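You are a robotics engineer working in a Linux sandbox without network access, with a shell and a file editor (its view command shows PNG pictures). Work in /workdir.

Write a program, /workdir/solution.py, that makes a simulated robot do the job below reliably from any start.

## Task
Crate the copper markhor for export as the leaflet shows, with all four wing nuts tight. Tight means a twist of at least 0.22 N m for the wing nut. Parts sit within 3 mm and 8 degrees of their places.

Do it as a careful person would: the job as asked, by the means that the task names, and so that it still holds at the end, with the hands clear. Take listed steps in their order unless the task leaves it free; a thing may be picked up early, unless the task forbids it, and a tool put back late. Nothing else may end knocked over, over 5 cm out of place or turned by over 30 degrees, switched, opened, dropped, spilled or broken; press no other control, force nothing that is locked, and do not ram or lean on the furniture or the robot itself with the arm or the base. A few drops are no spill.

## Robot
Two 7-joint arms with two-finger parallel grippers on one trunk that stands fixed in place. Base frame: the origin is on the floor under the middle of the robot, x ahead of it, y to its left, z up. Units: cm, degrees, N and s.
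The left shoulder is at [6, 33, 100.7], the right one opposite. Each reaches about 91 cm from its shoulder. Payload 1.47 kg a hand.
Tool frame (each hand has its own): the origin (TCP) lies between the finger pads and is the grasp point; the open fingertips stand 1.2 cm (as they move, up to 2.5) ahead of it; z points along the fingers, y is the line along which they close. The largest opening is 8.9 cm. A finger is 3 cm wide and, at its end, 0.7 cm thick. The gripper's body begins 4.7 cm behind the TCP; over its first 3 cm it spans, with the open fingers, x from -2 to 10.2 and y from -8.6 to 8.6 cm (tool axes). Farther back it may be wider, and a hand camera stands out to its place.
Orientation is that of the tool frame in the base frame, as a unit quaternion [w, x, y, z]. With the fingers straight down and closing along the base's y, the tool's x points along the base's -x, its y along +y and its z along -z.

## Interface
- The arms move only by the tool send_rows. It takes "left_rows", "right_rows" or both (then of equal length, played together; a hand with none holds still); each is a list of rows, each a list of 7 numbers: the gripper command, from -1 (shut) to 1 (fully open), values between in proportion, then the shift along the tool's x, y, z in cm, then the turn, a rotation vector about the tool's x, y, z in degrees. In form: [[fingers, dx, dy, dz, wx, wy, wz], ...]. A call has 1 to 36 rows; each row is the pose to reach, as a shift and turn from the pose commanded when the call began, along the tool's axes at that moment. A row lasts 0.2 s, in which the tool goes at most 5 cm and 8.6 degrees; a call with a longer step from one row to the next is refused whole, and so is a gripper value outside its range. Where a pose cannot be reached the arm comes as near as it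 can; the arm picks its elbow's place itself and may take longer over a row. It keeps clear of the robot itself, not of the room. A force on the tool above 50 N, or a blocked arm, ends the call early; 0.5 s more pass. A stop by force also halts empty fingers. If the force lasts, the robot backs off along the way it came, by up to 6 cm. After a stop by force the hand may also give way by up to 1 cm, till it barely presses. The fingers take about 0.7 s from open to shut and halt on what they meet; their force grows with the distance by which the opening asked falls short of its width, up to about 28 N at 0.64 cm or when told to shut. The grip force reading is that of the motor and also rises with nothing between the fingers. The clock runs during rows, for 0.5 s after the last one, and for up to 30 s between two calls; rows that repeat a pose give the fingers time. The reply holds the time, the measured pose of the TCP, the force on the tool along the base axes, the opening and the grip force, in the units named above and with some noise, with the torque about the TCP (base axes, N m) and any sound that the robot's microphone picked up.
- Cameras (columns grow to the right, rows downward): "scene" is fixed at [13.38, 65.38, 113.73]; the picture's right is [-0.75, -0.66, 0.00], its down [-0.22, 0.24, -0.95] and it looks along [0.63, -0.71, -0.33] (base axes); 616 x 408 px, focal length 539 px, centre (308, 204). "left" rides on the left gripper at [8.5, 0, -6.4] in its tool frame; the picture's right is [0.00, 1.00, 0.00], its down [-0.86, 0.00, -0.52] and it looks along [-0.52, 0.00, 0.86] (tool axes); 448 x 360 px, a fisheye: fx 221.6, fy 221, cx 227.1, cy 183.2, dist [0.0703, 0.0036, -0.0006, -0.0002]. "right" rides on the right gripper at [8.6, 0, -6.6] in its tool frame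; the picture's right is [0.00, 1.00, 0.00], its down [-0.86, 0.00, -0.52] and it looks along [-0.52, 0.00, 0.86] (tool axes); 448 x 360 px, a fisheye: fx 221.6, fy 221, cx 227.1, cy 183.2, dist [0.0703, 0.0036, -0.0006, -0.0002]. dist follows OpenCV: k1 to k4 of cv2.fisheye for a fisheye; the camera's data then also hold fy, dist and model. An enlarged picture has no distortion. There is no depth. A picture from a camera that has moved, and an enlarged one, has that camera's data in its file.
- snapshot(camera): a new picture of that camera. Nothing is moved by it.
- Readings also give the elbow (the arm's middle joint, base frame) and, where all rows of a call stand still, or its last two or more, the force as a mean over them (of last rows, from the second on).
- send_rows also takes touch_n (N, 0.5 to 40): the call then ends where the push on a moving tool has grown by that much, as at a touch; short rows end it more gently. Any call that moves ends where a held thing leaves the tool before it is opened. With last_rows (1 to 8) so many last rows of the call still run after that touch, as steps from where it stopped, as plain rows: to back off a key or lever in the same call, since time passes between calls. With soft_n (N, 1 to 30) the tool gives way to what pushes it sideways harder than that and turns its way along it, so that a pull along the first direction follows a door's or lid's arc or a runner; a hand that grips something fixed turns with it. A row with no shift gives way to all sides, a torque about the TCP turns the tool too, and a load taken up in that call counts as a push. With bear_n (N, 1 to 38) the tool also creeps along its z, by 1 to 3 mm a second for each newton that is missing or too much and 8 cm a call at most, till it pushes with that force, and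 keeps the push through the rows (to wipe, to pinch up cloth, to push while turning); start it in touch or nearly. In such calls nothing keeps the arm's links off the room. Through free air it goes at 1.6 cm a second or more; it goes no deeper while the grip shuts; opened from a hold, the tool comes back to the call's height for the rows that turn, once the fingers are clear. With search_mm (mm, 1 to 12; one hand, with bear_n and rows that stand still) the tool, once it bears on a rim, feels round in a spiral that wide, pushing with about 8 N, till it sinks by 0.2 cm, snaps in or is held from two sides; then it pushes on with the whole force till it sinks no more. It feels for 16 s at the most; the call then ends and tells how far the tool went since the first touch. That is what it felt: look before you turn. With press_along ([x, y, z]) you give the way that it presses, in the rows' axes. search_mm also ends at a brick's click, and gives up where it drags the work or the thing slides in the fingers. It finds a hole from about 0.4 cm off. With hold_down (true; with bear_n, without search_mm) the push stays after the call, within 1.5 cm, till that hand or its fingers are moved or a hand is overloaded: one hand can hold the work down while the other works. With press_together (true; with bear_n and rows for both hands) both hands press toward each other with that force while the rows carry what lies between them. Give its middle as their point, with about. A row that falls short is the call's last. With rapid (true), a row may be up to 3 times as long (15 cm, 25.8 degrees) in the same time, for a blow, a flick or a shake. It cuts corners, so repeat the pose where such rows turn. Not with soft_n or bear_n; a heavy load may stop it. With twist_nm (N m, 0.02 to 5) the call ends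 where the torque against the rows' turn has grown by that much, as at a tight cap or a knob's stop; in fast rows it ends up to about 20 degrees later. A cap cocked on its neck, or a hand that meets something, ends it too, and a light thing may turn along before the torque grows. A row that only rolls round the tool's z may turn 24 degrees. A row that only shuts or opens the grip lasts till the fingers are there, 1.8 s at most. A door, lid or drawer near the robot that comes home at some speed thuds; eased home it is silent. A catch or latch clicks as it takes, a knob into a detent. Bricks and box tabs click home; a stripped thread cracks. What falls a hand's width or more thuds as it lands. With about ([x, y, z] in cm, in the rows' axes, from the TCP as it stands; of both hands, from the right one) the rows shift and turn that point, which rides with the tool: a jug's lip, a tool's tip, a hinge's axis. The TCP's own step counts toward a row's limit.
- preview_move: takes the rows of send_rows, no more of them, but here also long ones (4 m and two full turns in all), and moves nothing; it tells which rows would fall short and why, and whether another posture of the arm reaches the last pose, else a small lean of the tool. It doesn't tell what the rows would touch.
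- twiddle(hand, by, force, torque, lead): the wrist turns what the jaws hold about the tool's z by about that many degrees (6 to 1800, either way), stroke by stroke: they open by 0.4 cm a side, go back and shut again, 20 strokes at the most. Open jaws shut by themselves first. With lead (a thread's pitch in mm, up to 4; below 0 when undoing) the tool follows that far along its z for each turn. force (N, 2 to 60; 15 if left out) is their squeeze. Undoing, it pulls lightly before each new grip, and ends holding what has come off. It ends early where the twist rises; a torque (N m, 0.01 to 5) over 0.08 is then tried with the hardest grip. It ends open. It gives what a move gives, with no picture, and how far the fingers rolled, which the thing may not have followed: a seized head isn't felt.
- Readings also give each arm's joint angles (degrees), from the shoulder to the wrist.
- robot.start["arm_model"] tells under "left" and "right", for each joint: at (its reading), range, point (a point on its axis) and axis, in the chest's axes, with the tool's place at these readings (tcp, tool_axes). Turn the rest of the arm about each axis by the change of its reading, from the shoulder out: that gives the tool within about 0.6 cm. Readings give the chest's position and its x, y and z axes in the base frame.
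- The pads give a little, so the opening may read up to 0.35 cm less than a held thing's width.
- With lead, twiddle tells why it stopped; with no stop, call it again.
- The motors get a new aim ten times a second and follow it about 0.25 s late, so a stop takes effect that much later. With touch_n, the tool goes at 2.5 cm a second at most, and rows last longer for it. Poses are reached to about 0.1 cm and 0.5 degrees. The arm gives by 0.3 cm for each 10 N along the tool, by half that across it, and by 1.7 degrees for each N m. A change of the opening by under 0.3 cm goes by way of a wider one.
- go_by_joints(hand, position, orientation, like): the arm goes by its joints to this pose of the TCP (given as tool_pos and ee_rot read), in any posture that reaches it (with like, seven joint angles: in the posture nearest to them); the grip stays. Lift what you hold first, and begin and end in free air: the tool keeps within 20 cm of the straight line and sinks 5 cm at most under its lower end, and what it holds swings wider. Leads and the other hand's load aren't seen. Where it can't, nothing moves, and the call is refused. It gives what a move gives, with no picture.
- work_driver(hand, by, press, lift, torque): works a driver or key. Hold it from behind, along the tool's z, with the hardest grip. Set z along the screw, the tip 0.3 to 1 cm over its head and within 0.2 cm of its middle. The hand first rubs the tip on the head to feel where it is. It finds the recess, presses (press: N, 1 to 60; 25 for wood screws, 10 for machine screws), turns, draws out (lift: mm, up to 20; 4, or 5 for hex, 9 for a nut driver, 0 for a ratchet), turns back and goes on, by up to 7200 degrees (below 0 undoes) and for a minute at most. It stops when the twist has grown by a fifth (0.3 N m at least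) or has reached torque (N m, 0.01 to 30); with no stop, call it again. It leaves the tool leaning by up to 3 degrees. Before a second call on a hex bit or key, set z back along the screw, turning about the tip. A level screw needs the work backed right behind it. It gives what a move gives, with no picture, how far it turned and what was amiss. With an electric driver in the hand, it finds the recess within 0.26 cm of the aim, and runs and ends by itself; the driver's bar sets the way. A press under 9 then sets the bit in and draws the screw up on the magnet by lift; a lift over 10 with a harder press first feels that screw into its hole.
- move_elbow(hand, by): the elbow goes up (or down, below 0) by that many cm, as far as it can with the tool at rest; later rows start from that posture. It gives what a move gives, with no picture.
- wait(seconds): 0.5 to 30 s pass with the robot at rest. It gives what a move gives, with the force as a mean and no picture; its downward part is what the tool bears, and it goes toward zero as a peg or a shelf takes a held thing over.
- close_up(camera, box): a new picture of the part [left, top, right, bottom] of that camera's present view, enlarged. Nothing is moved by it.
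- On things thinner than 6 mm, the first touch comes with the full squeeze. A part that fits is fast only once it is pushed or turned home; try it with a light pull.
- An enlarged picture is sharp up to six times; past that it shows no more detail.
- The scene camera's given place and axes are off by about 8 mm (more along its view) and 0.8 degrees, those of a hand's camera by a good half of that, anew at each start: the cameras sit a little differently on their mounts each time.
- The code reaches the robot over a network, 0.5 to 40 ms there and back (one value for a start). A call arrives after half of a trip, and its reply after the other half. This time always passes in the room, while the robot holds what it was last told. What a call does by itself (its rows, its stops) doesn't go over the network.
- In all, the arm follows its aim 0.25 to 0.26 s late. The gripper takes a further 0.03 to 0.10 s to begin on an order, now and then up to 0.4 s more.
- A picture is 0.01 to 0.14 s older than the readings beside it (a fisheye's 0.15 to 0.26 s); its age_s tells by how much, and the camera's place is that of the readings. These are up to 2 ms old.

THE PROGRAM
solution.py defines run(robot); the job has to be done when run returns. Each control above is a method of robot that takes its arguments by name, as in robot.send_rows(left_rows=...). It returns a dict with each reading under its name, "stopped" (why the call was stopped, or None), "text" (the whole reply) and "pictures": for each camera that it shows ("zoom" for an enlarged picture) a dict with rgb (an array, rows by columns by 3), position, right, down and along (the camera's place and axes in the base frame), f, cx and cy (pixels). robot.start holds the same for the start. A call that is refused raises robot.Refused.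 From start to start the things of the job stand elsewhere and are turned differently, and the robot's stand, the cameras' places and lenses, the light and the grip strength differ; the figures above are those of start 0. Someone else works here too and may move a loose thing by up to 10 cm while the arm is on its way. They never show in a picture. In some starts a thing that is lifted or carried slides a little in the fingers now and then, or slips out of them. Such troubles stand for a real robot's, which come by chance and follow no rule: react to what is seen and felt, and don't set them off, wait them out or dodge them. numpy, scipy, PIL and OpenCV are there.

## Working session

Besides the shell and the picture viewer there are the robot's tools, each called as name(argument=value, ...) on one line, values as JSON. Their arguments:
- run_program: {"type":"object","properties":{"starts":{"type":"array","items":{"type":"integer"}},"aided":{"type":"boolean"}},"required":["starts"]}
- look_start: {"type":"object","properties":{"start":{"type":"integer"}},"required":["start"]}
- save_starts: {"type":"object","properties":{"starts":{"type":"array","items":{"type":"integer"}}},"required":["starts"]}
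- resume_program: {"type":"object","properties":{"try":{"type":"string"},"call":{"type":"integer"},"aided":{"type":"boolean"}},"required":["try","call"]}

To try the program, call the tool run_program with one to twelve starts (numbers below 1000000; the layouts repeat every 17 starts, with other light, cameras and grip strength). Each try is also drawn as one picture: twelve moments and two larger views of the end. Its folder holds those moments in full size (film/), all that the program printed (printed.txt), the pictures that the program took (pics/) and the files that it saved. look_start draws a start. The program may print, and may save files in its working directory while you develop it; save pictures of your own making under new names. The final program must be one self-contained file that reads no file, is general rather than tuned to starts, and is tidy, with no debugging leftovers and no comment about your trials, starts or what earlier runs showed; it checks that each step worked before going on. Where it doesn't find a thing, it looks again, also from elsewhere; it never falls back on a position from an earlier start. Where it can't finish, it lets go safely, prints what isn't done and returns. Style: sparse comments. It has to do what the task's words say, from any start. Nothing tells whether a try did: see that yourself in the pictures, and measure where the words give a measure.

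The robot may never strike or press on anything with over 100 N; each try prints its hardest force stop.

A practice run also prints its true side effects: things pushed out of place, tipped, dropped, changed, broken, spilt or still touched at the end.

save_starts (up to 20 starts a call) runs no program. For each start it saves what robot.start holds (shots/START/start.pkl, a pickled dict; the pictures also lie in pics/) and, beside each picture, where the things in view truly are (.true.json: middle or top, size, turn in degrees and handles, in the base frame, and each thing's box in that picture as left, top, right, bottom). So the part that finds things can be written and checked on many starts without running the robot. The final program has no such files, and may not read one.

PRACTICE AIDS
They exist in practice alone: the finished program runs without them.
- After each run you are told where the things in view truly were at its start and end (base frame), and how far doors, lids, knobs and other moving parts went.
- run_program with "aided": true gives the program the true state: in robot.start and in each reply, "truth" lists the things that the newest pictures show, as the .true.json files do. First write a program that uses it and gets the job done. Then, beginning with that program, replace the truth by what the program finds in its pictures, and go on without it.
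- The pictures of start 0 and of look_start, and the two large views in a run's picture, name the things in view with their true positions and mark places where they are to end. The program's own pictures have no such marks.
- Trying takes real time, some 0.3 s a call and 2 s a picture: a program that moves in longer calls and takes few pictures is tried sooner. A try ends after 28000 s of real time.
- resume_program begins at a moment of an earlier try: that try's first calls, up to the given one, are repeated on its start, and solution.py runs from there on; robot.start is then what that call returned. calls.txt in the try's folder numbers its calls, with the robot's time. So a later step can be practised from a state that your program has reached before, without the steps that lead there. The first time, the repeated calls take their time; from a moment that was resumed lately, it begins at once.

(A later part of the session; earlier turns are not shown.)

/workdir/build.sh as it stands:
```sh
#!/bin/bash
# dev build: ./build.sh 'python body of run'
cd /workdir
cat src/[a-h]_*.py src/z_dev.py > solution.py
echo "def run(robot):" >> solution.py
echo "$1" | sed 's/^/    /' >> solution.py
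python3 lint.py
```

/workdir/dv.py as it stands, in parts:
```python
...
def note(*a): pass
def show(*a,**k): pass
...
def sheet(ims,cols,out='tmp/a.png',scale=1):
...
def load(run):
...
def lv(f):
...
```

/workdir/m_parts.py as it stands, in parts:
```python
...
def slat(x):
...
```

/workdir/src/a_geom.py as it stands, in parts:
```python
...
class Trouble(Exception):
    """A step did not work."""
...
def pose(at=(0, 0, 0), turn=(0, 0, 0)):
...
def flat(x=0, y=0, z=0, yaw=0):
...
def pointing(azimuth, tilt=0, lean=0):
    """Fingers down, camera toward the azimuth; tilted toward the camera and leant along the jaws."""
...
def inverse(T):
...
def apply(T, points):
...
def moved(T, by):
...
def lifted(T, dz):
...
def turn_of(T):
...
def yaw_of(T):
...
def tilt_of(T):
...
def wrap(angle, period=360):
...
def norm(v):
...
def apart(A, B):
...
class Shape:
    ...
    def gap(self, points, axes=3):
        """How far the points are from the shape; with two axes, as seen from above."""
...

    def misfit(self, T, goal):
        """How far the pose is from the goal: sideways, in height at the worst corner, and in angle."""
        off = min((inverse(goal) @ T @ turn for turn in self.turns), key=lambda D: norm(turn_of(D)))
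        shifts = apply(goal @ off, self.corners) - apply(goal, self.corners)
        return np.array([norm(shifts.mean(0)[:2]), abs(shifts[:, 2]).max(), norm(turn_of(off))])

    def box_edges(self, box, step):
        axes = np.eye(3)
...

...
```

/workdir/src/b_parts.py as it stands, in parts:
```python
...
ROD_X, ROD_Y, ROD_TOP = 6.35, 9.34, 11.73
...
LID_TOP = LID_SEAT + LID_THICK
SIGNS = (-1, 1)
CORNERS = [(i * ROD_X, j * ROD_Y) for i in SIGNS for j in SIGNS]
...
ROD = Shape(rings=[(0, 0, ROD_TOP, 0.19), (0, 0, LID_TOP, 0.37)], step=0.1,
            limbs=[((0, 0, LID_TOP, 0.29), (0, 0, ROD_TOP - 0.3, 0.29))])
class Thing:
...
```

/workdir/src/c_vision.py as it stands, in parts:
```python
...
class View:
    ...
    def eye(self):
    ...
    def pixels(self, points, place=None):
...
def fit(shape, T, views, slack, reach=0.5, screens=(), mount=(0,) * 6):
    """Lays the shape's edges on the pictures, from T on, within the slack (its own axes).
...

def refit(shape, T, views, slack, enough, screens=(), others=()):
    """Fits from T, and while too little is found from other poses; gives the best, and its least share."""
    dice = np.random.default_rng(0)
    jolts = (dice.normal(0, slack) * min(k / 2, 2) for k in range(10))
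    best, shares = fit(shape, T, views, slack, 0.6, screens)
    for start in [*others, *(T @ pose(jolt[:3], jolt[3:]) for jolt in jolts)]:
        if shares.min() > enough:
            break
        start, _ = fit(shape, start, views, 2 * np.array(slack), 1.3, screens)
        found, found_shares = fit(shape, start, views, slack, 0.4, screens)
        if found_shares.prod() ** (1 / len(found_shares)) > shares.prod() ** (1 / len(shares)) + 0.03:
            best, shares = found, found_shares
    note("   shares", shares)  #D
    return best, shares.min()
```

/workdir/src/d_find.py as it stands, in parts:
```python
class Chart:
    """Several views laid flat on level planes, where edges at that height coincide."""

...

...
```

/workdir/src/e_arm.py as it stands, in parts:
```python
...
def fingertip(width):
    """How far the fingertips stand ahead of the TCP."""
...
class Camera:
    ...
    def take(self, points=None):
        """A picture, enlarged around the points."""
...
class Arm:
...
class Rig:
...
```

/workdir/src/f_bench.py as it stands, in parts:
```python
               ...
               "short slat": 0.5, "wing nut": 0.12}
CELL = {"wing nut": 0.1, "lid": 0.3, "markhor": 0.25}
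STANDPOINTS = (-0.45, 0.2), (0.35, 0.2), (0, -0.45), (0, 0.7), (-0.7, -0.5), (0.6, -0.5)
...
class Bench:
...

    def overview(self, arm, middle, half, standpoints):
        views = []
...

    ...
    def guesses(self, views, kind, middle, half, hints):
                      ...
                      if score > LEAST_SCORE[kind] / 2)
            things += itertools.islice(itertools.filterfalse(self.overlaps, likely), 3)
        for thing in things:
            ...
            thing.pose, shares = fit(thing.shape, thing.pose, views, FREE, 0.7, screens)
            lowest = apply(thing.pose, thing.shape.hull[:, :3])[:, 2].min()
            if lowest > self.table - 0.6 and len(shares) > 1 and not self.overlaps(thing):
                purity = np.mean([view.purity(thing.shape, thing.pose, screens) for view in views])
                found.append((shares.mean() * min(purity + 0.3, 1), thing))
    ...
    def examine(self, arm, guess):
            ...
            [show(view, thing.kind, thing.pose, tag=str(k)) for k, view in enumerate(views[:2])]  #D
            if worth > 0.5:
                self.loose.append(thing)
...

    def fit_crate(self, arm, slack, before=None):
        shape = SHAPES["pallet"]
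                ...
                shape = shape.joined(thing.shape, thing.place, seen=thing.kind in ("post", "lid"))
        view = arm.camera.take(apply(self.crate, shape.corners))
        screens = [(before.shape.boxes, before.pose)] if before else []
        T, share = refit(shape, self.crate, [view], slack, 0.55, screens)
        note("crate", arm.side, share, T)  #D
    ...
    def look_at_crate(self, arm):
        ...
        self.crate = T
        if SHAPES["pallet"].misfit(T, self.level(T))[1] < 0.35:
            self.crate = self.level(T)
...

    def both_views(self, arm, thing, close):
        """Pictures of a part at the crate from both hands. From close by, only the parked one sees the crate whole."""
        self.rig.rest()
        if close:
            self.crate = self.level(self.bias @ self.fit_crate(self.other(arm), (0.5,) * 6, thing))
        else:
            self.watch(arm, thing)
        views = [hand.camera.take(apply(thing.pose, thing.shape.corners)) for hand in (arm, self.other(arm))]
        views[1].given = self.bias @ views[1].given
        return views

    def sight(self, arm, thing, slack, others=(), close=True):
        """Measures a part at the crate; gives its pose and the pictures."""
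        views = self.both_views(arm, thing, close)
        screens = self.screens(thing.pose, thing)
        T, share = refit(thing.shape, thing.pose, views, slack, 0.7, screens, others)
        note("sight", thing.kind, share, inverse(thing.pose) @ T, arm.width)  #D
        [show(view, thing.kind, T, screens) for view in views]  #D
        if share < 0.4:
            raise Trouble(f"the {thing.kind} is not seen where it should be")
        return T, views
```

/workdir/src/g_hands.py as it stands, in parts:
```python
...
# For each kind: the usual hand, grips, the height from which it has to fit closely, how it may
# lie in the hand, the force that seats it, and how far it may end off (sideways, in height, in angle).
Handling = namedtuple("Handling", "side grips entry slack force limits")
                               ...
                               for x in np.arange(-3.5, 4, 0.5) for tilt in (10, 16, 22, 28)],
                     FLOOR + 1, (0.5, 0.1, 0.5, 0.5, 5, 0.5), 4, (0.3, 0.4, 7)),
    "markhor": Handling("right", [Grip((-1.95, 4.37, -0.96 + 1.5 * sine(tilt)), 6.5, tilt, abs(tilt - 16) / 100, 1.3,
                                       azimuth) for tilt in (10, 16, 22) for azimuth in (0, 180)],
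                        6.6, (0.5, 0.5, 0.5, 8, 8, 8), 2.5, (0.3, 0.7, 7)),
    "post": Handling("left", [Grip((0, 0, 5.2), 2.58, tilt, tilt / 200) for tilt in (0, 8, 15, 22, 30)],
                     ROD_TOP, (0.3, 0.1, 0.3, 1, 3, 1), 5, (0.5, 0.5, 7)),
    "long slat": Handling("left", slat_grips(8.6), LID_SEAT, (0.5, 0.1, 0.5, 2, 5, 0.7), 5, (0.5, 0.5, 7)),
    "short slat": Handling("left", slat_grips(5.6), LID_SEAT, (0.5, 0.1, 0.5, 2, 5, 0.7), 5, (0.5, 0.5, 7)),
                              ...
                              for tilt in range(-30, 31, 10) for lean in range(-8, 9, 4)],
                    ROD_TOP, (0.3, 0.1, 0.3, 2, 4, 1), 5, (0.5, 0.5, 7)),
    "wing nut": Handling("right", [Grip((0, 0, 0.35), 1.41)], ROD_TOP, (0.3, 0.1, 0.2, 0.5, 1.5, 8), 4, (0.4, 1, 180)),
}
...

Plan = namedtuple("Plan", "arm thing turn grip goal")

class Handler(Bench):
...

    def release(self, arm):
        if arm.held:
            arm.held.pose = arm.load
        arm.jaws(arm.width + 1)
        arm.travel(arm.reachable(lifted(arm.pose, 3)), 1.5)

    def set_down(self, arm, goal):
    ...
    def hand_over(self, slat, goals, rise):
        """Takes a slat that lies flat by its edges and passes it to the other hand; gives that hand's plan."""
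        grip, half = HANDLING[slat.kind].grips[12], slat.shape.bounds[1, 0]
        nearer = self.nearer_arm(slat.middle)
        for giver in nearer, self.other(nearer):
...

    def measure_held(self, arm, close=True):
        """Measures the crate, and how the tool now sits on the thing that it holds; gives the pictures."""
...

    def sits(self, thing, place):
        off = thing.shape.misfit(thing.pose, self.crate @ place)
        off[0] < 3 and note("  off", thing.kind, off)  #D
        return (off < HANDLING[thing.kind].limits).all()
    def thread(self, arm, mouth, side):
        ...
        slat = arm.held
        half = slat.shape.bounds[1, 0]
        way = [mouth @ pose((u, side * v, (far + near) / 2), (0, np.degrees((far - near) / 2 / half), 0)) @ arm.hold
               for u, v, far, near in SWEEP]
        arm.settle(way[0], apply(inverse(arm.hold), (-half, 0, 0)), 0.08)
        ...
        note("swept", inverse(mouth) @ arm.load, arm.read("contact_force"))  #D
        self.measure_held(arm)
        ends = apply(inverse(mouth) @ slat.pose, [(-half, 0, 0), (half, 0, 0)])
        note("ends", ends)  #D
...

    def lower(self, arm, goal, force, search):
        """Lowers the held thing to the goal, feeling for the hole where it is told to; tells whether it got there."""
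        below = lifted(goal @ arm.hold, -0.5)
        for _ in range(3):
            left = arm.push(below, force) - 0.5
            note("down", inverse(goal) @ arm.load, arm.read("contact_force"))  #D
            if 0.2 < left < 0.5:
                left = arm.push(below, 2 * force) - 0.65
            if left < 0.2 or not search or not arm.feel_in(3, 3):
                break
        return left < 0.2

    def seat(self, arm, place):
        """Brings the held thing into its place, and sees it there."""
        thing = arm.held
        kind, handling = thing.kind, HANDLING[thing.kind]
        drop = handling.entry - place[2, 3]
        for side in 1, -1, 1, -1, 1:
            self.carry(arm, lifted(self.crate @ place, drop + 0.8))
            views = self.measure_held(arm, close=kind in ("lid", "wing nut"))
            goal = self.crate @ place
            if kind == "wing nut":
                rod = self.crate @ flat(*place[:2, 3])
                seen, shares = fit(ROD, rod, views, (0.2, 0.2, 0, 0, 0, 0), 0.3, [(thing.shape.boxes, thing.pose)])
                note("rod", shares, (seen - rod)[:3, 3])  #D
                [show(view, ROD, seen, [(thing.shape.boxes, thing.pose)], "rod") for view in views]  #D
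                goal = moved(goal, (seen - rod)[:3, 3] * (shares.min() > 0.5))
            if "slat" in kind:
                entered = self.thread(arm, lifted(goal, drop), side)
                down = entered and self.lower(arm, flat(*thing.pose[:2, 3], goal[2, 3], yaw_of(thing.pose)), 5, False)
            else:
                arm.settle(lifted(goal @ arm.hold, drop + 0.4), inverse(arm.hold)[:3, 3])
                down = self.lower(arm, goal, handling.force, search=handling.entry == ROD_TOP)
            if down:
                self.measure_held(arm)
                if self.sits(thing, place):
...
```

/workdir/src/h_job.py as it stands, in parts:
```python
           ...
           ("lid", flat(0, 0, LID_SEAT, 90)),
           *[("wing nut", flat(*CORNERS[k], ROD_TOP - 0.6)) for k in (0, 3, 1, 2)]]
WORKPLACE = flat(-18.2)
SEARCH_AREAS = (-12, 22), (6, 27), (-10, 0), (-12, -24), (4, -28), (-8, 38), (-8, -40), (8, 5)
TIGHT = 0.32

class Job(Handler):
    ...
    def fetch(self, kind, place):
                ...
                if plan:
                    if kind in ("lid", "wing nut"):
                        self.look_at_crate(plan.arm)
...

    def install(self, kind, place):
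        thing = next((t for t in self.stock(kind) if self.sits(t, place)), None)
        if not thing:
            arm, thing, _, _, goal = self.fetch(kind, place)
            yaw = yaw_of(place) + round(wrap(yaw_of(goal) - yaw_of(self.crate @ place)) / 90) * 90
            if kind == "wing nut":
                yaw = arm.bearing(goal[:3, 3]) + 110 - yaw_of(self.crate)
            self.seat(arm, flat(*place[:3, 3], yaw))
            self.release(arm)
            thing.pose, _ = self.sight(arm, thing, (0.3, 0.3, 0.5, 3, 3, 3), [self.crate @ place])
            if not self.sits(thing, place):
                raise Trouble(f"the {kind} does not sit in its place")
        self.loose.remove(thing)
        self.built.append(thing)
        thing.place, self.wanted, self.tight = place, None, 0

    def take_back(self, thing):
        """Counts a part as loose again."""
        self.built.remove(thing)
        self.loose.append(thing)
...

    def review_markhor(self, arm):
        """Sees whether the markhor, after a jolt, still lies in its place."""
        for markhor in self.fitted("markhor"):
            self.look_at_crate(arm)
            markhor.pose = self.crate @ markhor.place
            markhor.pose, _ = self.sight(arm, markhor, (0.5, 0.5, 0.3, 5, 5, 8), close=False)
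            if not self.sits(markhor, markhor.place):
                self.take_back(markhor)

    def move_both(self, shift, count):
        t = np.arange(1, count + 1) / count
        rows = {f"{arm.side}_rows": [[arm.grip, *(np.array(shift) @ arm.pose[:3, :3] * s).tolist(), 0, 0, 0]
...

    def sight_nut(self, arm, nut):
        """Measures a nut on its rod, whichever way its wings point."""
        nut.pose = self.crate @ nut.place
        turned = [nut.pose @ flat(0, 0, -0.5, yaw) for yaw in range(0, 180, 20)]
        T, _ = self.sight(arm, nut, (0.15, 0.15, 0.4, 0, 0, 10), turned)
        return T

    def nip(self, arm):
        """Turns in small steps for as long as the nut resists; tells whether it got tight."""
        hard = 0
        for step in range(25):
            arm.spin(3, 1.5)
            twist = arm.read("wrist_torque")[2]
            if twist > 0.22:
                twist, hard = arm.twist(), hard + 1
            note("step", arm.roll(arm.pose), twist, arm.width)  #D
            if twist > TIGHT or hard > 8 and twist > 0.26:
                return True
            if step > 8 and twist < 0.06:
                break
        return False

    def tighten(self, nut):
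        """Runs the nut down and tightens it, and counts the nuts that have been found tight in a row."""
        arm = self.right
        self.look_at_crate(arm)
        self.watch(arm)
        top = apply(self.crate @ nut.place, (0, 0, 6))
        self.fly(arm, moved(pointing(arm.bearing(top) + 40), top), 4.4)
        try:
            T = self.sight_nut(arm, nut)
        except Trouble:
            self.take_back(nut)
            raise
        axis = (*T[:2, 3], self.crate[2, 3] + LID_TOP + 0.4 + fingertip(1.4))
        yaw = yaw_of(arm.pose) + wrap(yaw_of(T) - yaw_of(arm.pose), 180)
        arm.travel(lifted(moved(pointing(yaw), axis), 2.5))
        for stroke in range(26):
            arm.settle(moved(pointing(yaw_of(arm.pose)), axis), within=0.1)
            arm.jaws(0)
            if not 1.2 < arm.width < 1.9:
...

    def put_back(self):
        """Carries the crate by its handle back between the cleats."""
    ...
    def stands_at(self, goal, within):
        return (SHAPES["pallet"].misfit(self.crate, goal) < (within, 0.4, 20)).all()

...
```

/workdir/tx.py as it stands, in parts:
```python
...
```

```bash
cd /workdir; awk '$1>1068 && $1<1505' runs/028_start4/notes.txt | grep -E "stroke|sight" | cut -c1-90; python3 tx.py 028_start4 1112 1140 right contact_force,wrist_torque,gripper_width | cut -c1-100 | awk 'NR%3==1'; grep " rod " runs/028_start1/notes.txt
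```

```text
1088 stroke [-0.00 -0.04 -0.06] -70.21 1.40 [-0.50 -0.10 3.30]
1092 stroke [-0.08 0.00 -0.18] -70.14 1.40 [-0.30 -0.60 -0.20]
1106 stroke [-0.09 0.01 -0.18] -14.69 1.38 [-1.00 0.20 0.60]
1118 stroke [-0.08 0.01 -0.19] -70.30 1.38 [0.00 -0.30 0.50]
1122 stroke [-0.14 0.10 -0.15] -70.02 1.40 [0.20 2.70 -0.60]
1126 stroke [-0.11 0.00 -0.16] 8.28 1.40 [-0.10 0.60 0.10]
1156 stroke [0.04 0.03 -0.08] -70.28 1.43 [-0.20 0.40 0.80]
1160 stroke [0.05 -0.01 -0.07] -69.71 1.40 [-0.20 0.50 -0.80]
1166 stroke [-0.02 -0.01 -0.05] -70.00 1.40 [0.00 0.10 -1.90]
1170 stroke [-0.03 -0.06 -0.05] -70.20 1.40 [0.00 -1.60 0.10]
1174 stroke [-0.00 -0.05 0.01] -70.20 1.39 [0.50 -0.50 -1.00]
1178 stroke [-0.03 0.01 0.05] -70.64 1.41 [-0.70 -0.50 0.00]
1182 stroke [-0.04 -0.04 0.01] -64.22 1.33 [-0.60 0.20 -0.60]
1210 sight wing nut 0.64 <-0.38 0.37 -0.63|0.0 0.0 119.0> 4.42
1225 sight wing nut 0.86 <-0.03 0.06 0.05|0.0 0.0 -38.1> 4.40
1239 stroke [0.09 -0.09 -0.02] -70.20 1.43 [0.00 -0.60 2.50]
1243 stroke [0.12 -0.05 -0.22] -69.81 1.38 [0.20 0.00 1.20]
1247 stroke [0.02 -0.04 -0.22] -46.28 1.29 [0.50 0.40 -0.30]
1276 stroke [0.06 -0.08 -0.21] -70.07 1.31 [-0.80 -4.30 1.10]
1280 stroke [-0.01 -0.03 -0.18] -70.14 1.34 [0.60 0.90 -0.70]
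1284 stroke [0.03 0.02 -0.19] -70.16 1.33 [1.10 -0.10 0.10]
1288 stroke [0.02 0.02 -0.21] 9.23 1.34 [-0.80 1.40 0.70]
1317 stroke [0.07 0.03 -0.18] -70.29 1.33 [-0.30 0.50 1.80]
1321 stroke [0.02 -0.01 -0.19] -70.14 1.32 [-1.00 0.00 2.00]
1325 stroke [0.07 -0.01 -0.18] -70.37 1.34 [-0.30 0.70 -0.10]
1329 stroke [0.11 -0.04 -0.18] -60.57 1.32 [0.30 -1.10 0.80]
1347 stroke [-0.03 -0.01 0.01] -70.17 1.32 [0.10 0.80 -1.40]
1352 stroke [0.03 -0.10 0.07] 89.68 1.34 [-1.30 -0.50 0.90]
1390 sight wing nut 0.85 <1.10 -1.96 -0.72|0.0 0.0 95.9> 4.36
1405 sight wing nut 0.80 <-0.24 0.14 -0.06|0.0 0.0 -30.3> 4.40
1419 stroke [-0.04 0.04 0.04] -69.92 1.41 [-2.30 -0.20 2.20]
1423 stroke [0.00 0.01 -0.08] -70.12 1.42 [-0.30 -2.10 1.50]
1427 stroke [-0.03 0.02 -0.12] -70.26 1.41 [-1.00 0.20 0.80]
1432 stroke [-0.05 0.13 -0.08] -69.89 1.38 [0.00 -1.40 0.30]
1437 stroke [-0.01 -0.03 -0.09] -69.85 1.38 [1.10 -1.00 -3.40]
1441 stroke [0.01 -0.05 -0.03] -70.29 1.41 [1.20 -1.60 0.00]
1445 stroke [0.01 -0.02 0.00] -70.09 1.39 [-0.30 -0.20 -0.20]
1449 stroke [0.01 -0.00 -0.01] -70.33 1.41 [0.30 0.70 0.50]
1457 stroke [0.04 -0.01 -0.07] -69.83 1.41 [0.00 1.40 0.30]
1461 stroke [-0.01 -0.00 -0.09] -70.48 1.34 [0.90 2.20 -0.40]
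1465 stroke [0.02 0.03 -0.10] -70.01 1.34 [0.00 2.70 0.40]
1469 stroke [0.02 -0.03 -0.10] -69.97 1.32 [-1.10 0.30 -2.60]
1474 stroke [-0.04 0.02 -0.09] 75.74 1.32 [-0.70 0.20 0.40]
1504 sight wing nut 0.92 <-0.26 0.28 -0.66|0.0 0.0 -71.1> 4.43
1112 send_rows 1664.2 [0.8,-0.4,-0.2] [0.02,0.02,0.03] 1.38 
1115 send_rows 1667.0 [-2.2,-1.7,-3.3] [-0.01,0.03,0.1] 1.38 
1118 send_rows 1669.7 [0.0,-0.3,0.5] [0.0,0.03,0.01] 1.38 
1121 send_rows 1675.1 [0.5,-1.1,3.0] [-0.03,-0.02,0.02] 1.4 
1124 send_rows 1681.6 [0.8,0.5,-0.5] [0.01,-0.01,0.0] 4.38 
1127 send_rows 1686.5 [-0.1,-0.2,0.3] [0.01,-0.05,0.08] 1.4 
1130 send_rows 1689.2 [0.3,1.1,1.5] [0.02,0.03,0.13] 1.4 
1133 send_rows 1692.0 [-0.2,0.7,-0.1] [-0.01,-0.01,0.13] 1.4 
1136 send_rows 1694.7 [-1.6,-0.4,2.4] [-0.02,-0.02,0.19] 1.4 
1139 send_rows 1697.5 [-4.1,0.7,0.9] [0.02,-0.03,0.2] 1.4 
1095 rod [0.91 0.59] [-0.02 -0.03 0.00]
1139 rod [0.78 0.68] [0.05 -0.00 0.00]
1157 rod [0.75 0.92] [0.06 0.02 0.00]
1324 rod [0.91 0.82] [0.10 0.08 0.00]
1340 rod [0.93 0.64] [0.16 -0.12 0.00]
1357 rod [0.85 0.70] [0.16 -0.09 0.00]
1420 rod [0.87 0.62] [-0.04 0.25 0.00]
```

```bash
cd /workdir; cat dv.py; ls runs/028_start1/views | tr '\n' ' ' | tail -c 700; ls runs/028_start1/state* | tr '\n' ' '
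```

```text
import pickle,glob,time,json,sys
for f in('a_geom','b_parts','c_vision','d_find','e_arm','f_bench'):
    try: exec(open(f'/workdir/src/{f}.py').read())
    except FileNotFoundError: pass
def note(*a): pass
def show(*a,**k): pass
np.set_printoptions(suppress=True,linewidth=170,precision=2)
def sheet(ims,cols,out='tmp/a.png',scale=1):
    h=max(i.shape[0] for i in ims);w=max(i.shape[1] for i in ims)
    M=np.zeros((h*((len(ims)+cols-1)//cols),w*cols,3),np.uint8)
    for k,i in enumerate(ims): M[k//cols*h:k//cols*h+i.shape[0],k%cols*w:k%cols*w+i.shape[1]]=i
    if scale!=1: M=cv2.resize(M,None,fx=scale,fy=scale,interpolation=cv2.INTER_AREA)
    cv2.imwrite(out,M[...,::-1])
class Cam:
    def __init__(s,name): s.error=np.eye(4); s.name=name; s.gain=np.ones(3,np.float32)
def load(run):
    L=pickle.load(open(run+'/log.pkl','rb')); C={k:Cam(k) for k in('left','right','scene')}; V=[]
    for P in L:
        v=View(P,C[P['cam']],[(gripper_boxes(w,.2),T) for w,T in P['tools'].values()]); v.P=P; V.append(v)
    return V,C
def overlay(v,things,screens=(),scale=1):
    im=cv2.resize(v.P['rgb'],None,fx=scale,fy=scale,interpolation=cv2.INTER_CUBIC)
    for S,T in things:
        X=apply(T,S.outline(apply(inverse(T),v.eye))[0]); X=X[v.shows(X,screens)]
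        for u in (v.pixels(X)+.5)*scale-.5: cv2.circle(im,tuple(np.round(u*16).astype(int)),12,(255,0,255),-1,cv2.LINE_AA,4)
    return im
def lv(f):
    d=pickle.load(open(f,'rb')); c=Cam(d['name']); c.error,c.gain=d['error'],d['gain']; v=View(d['P'],c,d['screens']); v.P=d['P']; v.given=d.get('given',v.given); return v
48.pkl 1251.pkl 1254.pkl 1257.pkl 1260.pkl 1263.pkl 1268.pkl 1279.pkl 1280.pkl 1284.pkl 1287.pkl 1290.pkl 1293.pkl 1296.pkl 1299.pkl 1303.pkl 1304.pkl 1305.pkl 1306.pkl 1311.pkl 1322.pkl 1323.pkl 1324.pkl 1332.pkl 1333.pkl 1334.pkl 1338.pkl 1339.pkl 1340.pkl 1349.pkl 1350.pkl 1351.pkl 1355.pkl 1356.pkl 1357.pkl 1364.pkl 1365.pkl 1366.pkl 1370.pkl 1371.pkl 1372.pkl 1377.pkl 1378.pkl 1382.pkl 1385.pkl 1388.pkl 1391.pkl 1394.pkl 1397.pkl 1401.pkl 1402.pkl 1403.pkl 1404.pkl 1409.pkl 1418.pkl 1419.pkl 1420.pkl 1425.pkl 1426.pkl 1427.pkl 1431.pkl 1432.pkl 1433.pkl 1438.pkl 1439.pkl 1443.pkl 1446.pkl 1449.pkl 1452.pkl 1455.pkl 1458.pkl 1463.pkl 1470.pkl 1473.pkl 1476.pkl 1479.pkl 1482.pkl 1485.pkl runs/028_start1/state_1025.pkl runs/028_start1/state_1071.pkl runs/028_start1/state_1113.pkl runs/028_start1/state_131.pkl runs/028_start1/state_1397.pkl runs/028_start1/state_1458.pkl runs/028_start1/state_175.pkl runs/028_start1/state_204.pkl runs/028_start1/state_239.pkl runs/028_start1/state_272.pkl runs/028_start1/state_310.pkl runs/028_start1/state_627.pkl runs/028_start1/state_663.pkl runs/028_start1/state_824.pkl runs/028_start1/state_882.pkl runs/028_start1/state_919.pkl runs/028_start1/state_953.pkl runs/028_start1/state_96.pkl runs/028_start1/state_990.pkl 
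```

```bash
cd /workdir; cat > ed.py <<'EOF'
A,B,C,D,E,F,G,H=['/workdir/src/'+n+'.py' for n in('a_geom','b_parts','c_vision','d_find','e_arm','f_bench','g_hands','h_job')]
def sub(path,old,new,count=1):
    s=open(path).read(); assert old in s,(path,old); open(path,'w').write(s.replace(old,new,count))
def between(path,start,end,new):
    s=open(path).read(); a=s.index(start); b=s.index(end,a) if end else len(s); open(path,'w').write(s[:a]+new+s[b:])
EOF
cat > tmp/ed2.py <<'EOF'
import sys; sys.path.insert(0,'/workdir')
from ed import *
between(A,'    def misfit(','    def box_edges','''    def misfit(self, T, goal):
        """How far the pose is from the goal: along x and y, in height at the worst corner, and in angle."""
        off = min((inverse(goal) @ T @ turn for turn in self.turns), key=lambda D: norm(turn_of(D)))
        shifts = apply(off, self.corners) - self.corners
        return abs(np.r_[shifts.mean(0)[:2], abs(shifts[:, 2]).max(), norm(turn_of(off))])

''')
between(C,'def refit(','class Chart' if 'class Chart' in open(C).read() else None,'''def refit(shape, T, views, slack, enough, screens=(), others=()):
    """Fits from T, and while too little is found from other poses; gives the best, and its share."""
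    dice = np.random.default_rng(0)
    jolts = (dice.normal(0, slack) * min(k / 2, 2) for k in range(8))
    best, shares = fit(shape, T, views, slack, 0.6, screens)
    note("   shares", shares)  #D
    share = np.sqrt(shares.min() * shares.max())
    for start in [*others, *(T @ pose(jolt[:3], jolt[3:]) for jolt in jolts)]:
        if share > enough:
            break
        start, _ = fit(shape, start, views, 2 * np.array(slack), 1.3, screens)
        found, shares = fit(shape, start, views, slack, 0.4, screens)
        if np.sqrt(shares.min() * shares.max()) > share + 0.05:
            best, share = found, np.sqrt(shares.min() * shares.max())
    return best, share


''')
sub(F,'''CELL = {''','''CLEAR_SHARE = dict.fromkeys(COUNTS, 0.7) | {"markhor": 0.47, "foam": 0.55, "lid": 0.55, "wing nut": 0.75}
CELL = {''')
sub(F,'''    def overview(''','''    def possible(self, thing):
        """Whether the thing could lie so: on the table or on something, and in nothing."""
        hull = apply(thing.pose, thing.shape.hull[:, :3])
        height = (hull[:, 2] - thing.shape.hull[:, 3]).min() - self.table
        borne = height < 1.3 or any(other.gap(hull).min() < 1 for other in self.things(thing))
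        return height > -0.6 and borne and not self.overlaps(thing)

    def overview(''')
sub(F,'itertools.filterfalse(self.overlaps, likely), 3)','filter(self.possible, likely), 3)')
sub(F,'''            lowest = apply(thing.pose, thing.shape.hull[:, :3])[:, 2].min()
            if lowest > self.table - 0.6 and len(shares) > 1 and not self.overlaps(thing):
''','''            if len(shares) > 1 and self.possible(thing):
''')
sub(F,'if worth > 0.5:','if worth > CLEAR_SHARE[thing.kind]:')
sub(F,'def fit_crate(self, arm, slack, before=None):','def fit_crate(self, arm, slack, before=None, bias=np.eye(4)):')
sub(F,'''        view = arm.camera.take(apply(self.crate, shape.corners))
''','''        view = arm.camera.take(apply(self.crate, shape.corners))
        view.given = bias @ view.given
''')
sub(F,'misfit(T, self.level(T))[1] < 0.35','misfit(T, self.level(T))[2] < 0.35')
between(F,'    def both_views(',None,'''    def both_views(self, arm, thing, close):
        """Pictures of a part at the crate from both hands. From close by, only the parked one sees the crate whole."""
        self.rig.rest()
        if close:
            self.crate = self.fit_crate(self.other(arm), (0.5, 0.5, 0, 0, 0, 2), thing, self.bias)
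        else:
            self.watch(arm, thing)
        views = [hand.camera.take(apply(thing.pose, thing.shape.corners)) for hand in (arm, self.other(arm))]
        views[1].given = self.bias @ views[1].given
        return views

    def tie(self, views, rod, before):
        """Makes the crate and the second view agree with where the first one sees the rod."""
        screens = [(before.shape.boxes, before.pose)]
        (own, a), (other, b) = (refit(ROD, rod, [view], (0.3, 0.3, 0, 0, 0, 0), 0.6, screens) for view in views)
        note("rod", a, b, (own - rod)[:3, 3], (other - rod)[:3, 3])  #D
        [show(view, ROD, T, screens, "rod") for view, T in zip(views, (own, other))]  #D
        if min(a, b) > 0.45 and max(apart(own, rod), apart(other, rod)) < 0.8:
            self.crate = moved(self.crate, (own - rod)[:3, 3])
            views[1].given = moved(views[1].given, (own - other)[:3, 3])

    def sight(self, thing, views, slack, others=()):
        """Measures a part at the crate."""
        screens, clear = self.screens(thing.pose, thing), CLEAR_SHARE[thing.kind]
        T, share = refit(thing.shape, thing.pose, views, slack, clear, screens, others)
        note("sight", thing.kind, share, inverse(thing.pose) @ T)  #D
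        [show(view, thing.kind, T, screens) for view in views]  #D
        if share < 0.7 * clear:
            raise Trouble(f"the {thing.kind} is not seen where it should be")
        thing.pose = T


''')
sub(G,'and how far it may end off (sideways, in height, in angle).','and how far it may end off (x, y, height, angle).')
sub(G,'4, (0.3, 0.4, 7))','4, (0.3, 0.3, 0.4, 7))')
sub(G,'2.5, (0.3, 0.7, 7))','2.5, (0.3, 0.3, 0.7, 7))')
sub(G,'(0.3, 0.1, 0.3, 1, 3, 1), 5, (0.5, 0.5, 7))','(0.3, 0.1, 0.3, 1, 3, 1), 5, (0.6, 0.6, 0.6, 7))')
sub(G,'0.7), 5, (0.5, 0.5, 7))','0.7), 5, (1.5, 0.5, 0.6, 7))',2)
sub(G,'(0.3, 0.1, 0.3, 2, 4, 1), 5, (0.5, 0.5, 7))','(0.3, 0.1, 0.3, 2, 4, 1), 5, (0.6, 0.6, 0.5, 7))')
sub(G,'''ROD_TOP, (0.3, 0.1, 0.2, 0.5, 1.5, 8), 4, (0.4, 1, 180)),''','''
                         ROD_TOP, (0.3, 0.1, 0.2, 0.5, 1.5, 8), 4, (0.6, 0.6, 0.7, 180)),''')
sub(G,'1.41)], \n','1.41)],\n')
sub(G,'''        grip, half = HANDLING[slat.kind].grips[12], slat.shape.bounds[1, 0]
''','''        half = slat.shape.bounds[1, 0]
        grip = Grip((half - 3.2, 0, 1.7), 0.59, spread=2)
''')
between(G,'    def measure_held(','    def sits(','''    def measure_held(self, arm, close, rod=None):
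        """Measures the crate, and how the tool now sits on the thing that it holds."""
        thing, arm.hold = arm.held, arm.clasp.slid(arm.hold)
        thing.pose = arm.load
        views = self.both_views(arm, thing, close)
        if rod is not None:
            self.tie(views, self.crate @ rod, thing)
        pitched = [arm.pose @ pose(turn=(0, sign * pitch, 0)) @ inverse(arm.hold)
                   for pitch in (5, 10, 16, 24) for sign in SIGNS]
        self.sight(thing, views, HANDLING[thing.kind].slack, pitched)
        arm.hold = inverse(thing.pose) @ arm.pose

''')
sub(G,'off[0] < 3 and','norm(off[:2]) < 3 and')
sub(G,'''        self.measure_held(arm)
        ends''','''        self.measure_held(arm, close=True)
        ends''')
between(G,'    def lower(',None,'''    def lower(self, arm, goal, force, search):
        """Lowers the held thing to the goal, feeling for the hole where it is told to; tells whether it got there."""
        below = lifted(goal @ arm.hold, -0.5)
        for _ in range(3):
            left = arm.push(below, force) - 0.5
            note("down", inverse(goal) @ arm.load, arm.read("contact_force"))  #D
            if left < 0.25 or not search or not arm.feel_in(3, 3):
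                break
        return left < 0.25 or not search and left < 0.6 and arm.push(below, 2 * force) < 0.85

    def seat(self, arm, place):
        """Brings the held thing into its place."""
        thing = arm.held
        kind, handling = thing.kind, HANDLING[thing.kind]
        drop = handling.entry - place[2, 3]
        for side in 1, -1, 1, -1, 1:
            self.carry(arm, lifted(self.crate @ place, drop + 0.8))
            self.measure_held(arm, kind in ON_TOP, flat(*place[:2, 3]) if kind == "wing nut" else None)
            goal = self.crate @ place
            if "slat" in kind:
                entered = self.thread(arm, lifted(goal, drop), side)
                down = entered and self.lower(arm, flat(*thing.pose[:2, 3], goal[2, 3], yaw_of(thing.pose)), 5, False)
            else:
                arm.settle(lifted(goal @ arm.hold, drop + 0.4), inverse(arm.hold)[:3, 3])
                down = self.lower(arm, goal, handling.force, search=handling.entry == ROD_TOP)
            if down and kind in ON_TOP:
                self.measure_held(arm, close=True)
                down = self.sits(thing, place)
            if down:
                return
            arm.travel(lifted(arm.pose, goal[2, 3] + drop + 0.8 - arm.load[2, 3]), 1.5)
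        raise Trouble(f"the {kind} does not go into its place")


''')
sub(G,'''Plan = namedtuple''','''ON_TOP = "lid", "wing nut"
Plan = namedtuple''')
sub(G,'''    def release(self, arm):
        if arm.held:
            arm.held.pose = arm.load
        arm.jaws(arm.width + 1)
        arm.travel(arm.reachable(lifted(arm.pose, 3)), 1.5)
''','''    def release(self, arm, rise=3):
        if arm.held:
            arm.held.pose = arm.load
        arm.jaws(arm.width + 1)
        arm.travel(arm.reachable(lifted(arm.pose, rise)), 2)
''')
sub(H,'if kind in ("lid", "wing nut"):','if kind in ON_TOP:')
sub(H,'flat(*CORNERS[k], ROD_TOP - 0.6)','flat(*CORNERS[k], LID_TOP + 0.35)')
between(H,'    def install(','    def take_back','''    def install(self, kind, place):
        thing = next((t for t in self.stock(kind) if self.sits(t, place)), None)
        if not thing:
            arm, thing, _, _, goal = self.fetch(kind, place)
            x, y, z = place[:3, 3]
            yaw = yaw_of(place) + round(wrap(yaw_of(goal) - yaw_of(self.crate @ place)) / 90) * 90
            if kind == "wing nut":
                z, yaw = ROD_TOP - 0.6, arm.bearing(goal[:3, 3]) + 110 - yaw_of(self.crate)
            self.seat(arm, flat(x, y, z, yaw))
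            self.release(arm, max(HANDLING[kind].entry - z + 0.8, 3))
            thing.pose = self.crate @ flat(x, y, z, yaw)
            self.sight(thing, self.both_views(arm, thing, kind in ON_TOP), (0.3, 0.3, 0.5, 3, 3, 3))
            if not self.sits(thing, place):
                raise Trouble(f"the {kind} does not sit in its place")
        self.loose.remove(thing)
        self.built.append(thing)
        thing.place, self.wanted, self.tight = place, None, 0

''')
between(H,'    def review_markhor(','    def move_both','''    def review_markhor(self, arm):
        """Sees whether the markhor, after a jolt, still lies in its place."""
        for markhor in self.fitted("markhor"):
            self.look_at_crate(arm)
            self.take_back(markhor)
            markhor.pose = self.crate @ markhor.place
            self.sight(markhor, self.both_views(arm, markhor, close=False), (0.5, 0.5, 0.3, 5, 5, 8))
            if self.sits(markhor, markhor.place):
                self.install("markhor", markhor.place)

''')
between(H,'    def sight_nut(','    def put_back','''    def sight_nut(self, arm, nut):
        """Measures a nut on its rod, whichever way its wings point."""
        self.rig.rest()
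        start = self.crate @ nut.place
        view = arm.camera.take(apply(start, 1.3 * nut.shape.corners))
        fits = [fit(nut.shape, start @ flat(0, 0, z, yaw), [view], (0.08, 0.08, 0.4, 0, 0, 10), 0.4)
                for z in (-0.3, 0.3) for yaw in range(0, 180, 20)]
        T, shares = max(fits, key=lambda one: one[1].mean())
        note("nut", shares, inverse(start) @ T)  #D
        show(view, nut.kind, T)  #D
        if shares.mean() < 0.55:
            self.take_back(nut)
            raise Trouble("a wing nut is not on its rod")
        return T

    def hold_crate(self, arm):
        """Presses on the lid's end, so that the crate does not turn with a nut."""
        spot = apply(self.crate, (0, 8.3 * arm.sign, LID_TOP + 1.5))
        tool = moved(pointing(yaw_of(self.crate), 0, -30 * arm.sign), spot) @ pose((0, 0, -fingertip(0)))
        self.fly(arm, tool, 0)
        arm.push(lifted(tool, -2), 3)
        arm.send([[arm.grip] + [0] * 6] * 8, bear_n=8, hold_down=True, press_along=(-arm.pose[2, :3]).tolist())
        note("holding", arm.pose[:3, 3] - tool[:3, 3], arm.read("contact_force"))  #D

    def nip(self, arm):
        """Turns in small steps for as long as the nut resists; tells whether it got tight."""
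        for step in range(25):
            arm.spin(3, 1.5)
            twist = arm.read("wrist_torque")[2]
            if twist > TIGHT - 0.08:
                twist = arm.twist()
            note("step", arm.roll(arm.pose), twist, arm.width)  #D
            if twist > TIGHT or step > 8 and twist < 0.06:
                break
        return twist > TIGHT

    def screw_down(self, arm, axis, fresh):
        """Turns the nut under the open hand till it is tight; gives how far it was turned."""
        turned = 0
        for stroke in range(26):
            starting = fresh and stroke < 2
            arm.go(moved(pointing(yaw_of(arm.pose)), axis + (0, 0, 0.25 * starting)), 1.5, still=1)
            arm.jaws(0)
            if not 1.2 < arm.width < 2.2:
                raise Trouble("the wing nut was not gripped by its hub")
            roll = arm.roll(arm.pose)
            tight = stroke == 0 and not fresh and self.nip(arm)
            while not tight and arm.roll(arm.pose) > -55:
                stopped = arm.spin(arm.roll(arm.pose) + 70, 15, twist_nm=0.15, **({"bear_n": 1.5} if starting else {}))
                note("stroke", arm.pose[:3, 3] - axis, arm.roll(arm.pose), arm.width, arm.read("contact_force"))  #D
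                tight = stopped and self.nip(arm)
            turned += roll - arm.roll(arm.pose)
            arm.jaws(4.4)
            if tight:
                return turned
            arm.spin(-180, 20)
        raise Trouble("the wing nut does not get tight")

    def tighten(self, nut):
        """Runs the nut down and tightens it, and counts the nuts in a row that were tight already."""
        arm = self.left if nut.place[1, 3] > 0 else self.right
        self.look_at_crate(arm)
        top = apply(self.crate @ nut.place, (0, 0, 7))
        self.fly(arm, moved(pointing(arm.bearing(top) + 30), top), 4.4)
        T = self.sight_nut(arm, nut)
        fresh = T[2, 3] > self.crate[2, 3] + LID_TOP + 0.35
        yaw = yaw_of(arm.pose) + wrap(yaw_of(T) - yaw_of(arm.pose), 180)
        on_lid = moved(pointing(yaw), (*T[:2, 3], self.crate[2, 3] + LID_TOP + fingertip(4.4)))
        arm.travel(lifted(on_lid, 2.5))
        self.hold_crate(self.other(arm))
        left = arm.push(lifted(on_lid, -0.6), 3) - 0.6
        note("lid felt", left)  #D
        if left > 0.6:
            raise Trouble("the fingers met something at the wing nut")
        turned = self.screw_down(arm, on_lid[:3, 3] + (0, 0, left + 0.6), fresh)
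        self.tight = self.tight + 1 if turned < 45 and not fresh else 0
        for hand in arm, self.other(arm):
            hand.travel(lifted(hand.pose, 4), 2)
        self.built.append(self.built.pop(self.built.index(nut)))

''')
sub(H,'TIGHT = 0.32','TIGHT = 0.36')
sub(H,'< (within, 0.4, 20)','< (within, within, 0.4, 20)')
EOF
python3 tmp/ed2.py && ./build.sh 'job=make_job(robot); dev(job.work); job.stand_clear()'
cat > off.py <<'EOF'
# offline harness: a Job without a robot, from a saved state
import sys,pickle,glob,time
src=''.join(open(f).read() for f in sorted(glob.glob('/workdir/src/[a-h]_*.py'))); exec(src)
exec(open('/workdir/dv.py').read().split("except FileNotFoundError: pass\n")[1])
def job_at(run,n):
    class R: start=pickle.load(open(f'/workdir/runs/{run}/start.pkl','rb')); Refused=KeyError
    job=Job(R); S=pickle.load(open(f'/workdir/runs/{run}/state_{n}.pkl','rb'))
    def th(k,T,s,p):
        t=Thing(k,T,s); t.place=None if p is None else min((q for kk,q in LEAFLET if kk==k),key=lambda q:apart(q,p)); return t
    job.table,job.crate,job.home,job.bias,job.spots=[S[k] for k in('table','crate','home','bias','spots')]
    job.loose,job.built,job.fixtures=[[th(*t) for t in S[k]] for k in('loose','built','fixtures')]
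    for k,(e,g,o) in S['cams'].items(): a=job.rig.arms[k]; a.camera.error,a.camera.gain,a.offset=e,g,o
    job.rig.reading=S['reading']; return job
def views(run,*ns): return [lv(f'/workdir/runs/{run}/views/{n:04d}.pkl') for n in ns]
EOF
cat > tmp/t1.py <<'EOF'
exec(open('/workdir/off.py').read())
job=job_at('028_start1',1458); print([(t.kind,t.middle) for t in job.loose])
import os; ns=sorted(int(f[:4]) for f in os.listdir('runs/028_start1/views')); ims=[]
for last,mid in (1186,(63,4)),(1245,(65,1)),(1476,(63.5,-27)):
    V=views('028_start1',*[n for n in ns if n<=last][-3:]); t=time.time()
    for w,g in job.guesses(V,'wing nut',np.array(mid),(20,20),[]): print(last,'%.2f'%w,g.middle,'%.0f'%tilt_of(g.pose))
    print(time.time()-t)
    if last==1186:
        for v in V:
            u=v.pixels(np.array([[72.7,2.9,74.4]]))[0].astype(int); im=v.P['rgb'].copy(); cv2.circle(im,tuple(map(int,u)),16,(255,0,255),1); ims.append(im)
sheet(ims,3)
EOF
python3 tmp/t1.py
```

```text
[('wing nut', array([93.05, 23.69, 84.53]))]
1186 0.50 [65.96  4.82 74.41] 102
1186 0.39 [47.83 11.63 73.94] 89
1186 0.37 [47.9  10.14 74.12] 89
1186 0.30 [47.95 -3.5  84.44] 94
1186 0.28 [49.16 -5.95 85.74] 80
30.884249925613403
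1245 0.60 [ 84.2  -14.81  74.02] 84
1245 0.48 [73.49 16.56 74.43] 96
1245 0.47 [77.08 16.43 74.49] 25
1245 0.39 [48.96  5.18 83.73] 100
1245 0.34 [ 50.35 -14.48  85.73] 2
1245 0.31 [66.4   4.98 75.41] 77
1245 0.28 [47.91  3.75 84.44] 74
33.48429870605469
1476 0.58 [ 71.99 -17.32  74.55] 69
1476 0.48 [ 79.12 -16.51  74.05] 92
1476 0.48 [ 71.87 -15.78  74.68] 94
28.048012018203735
```

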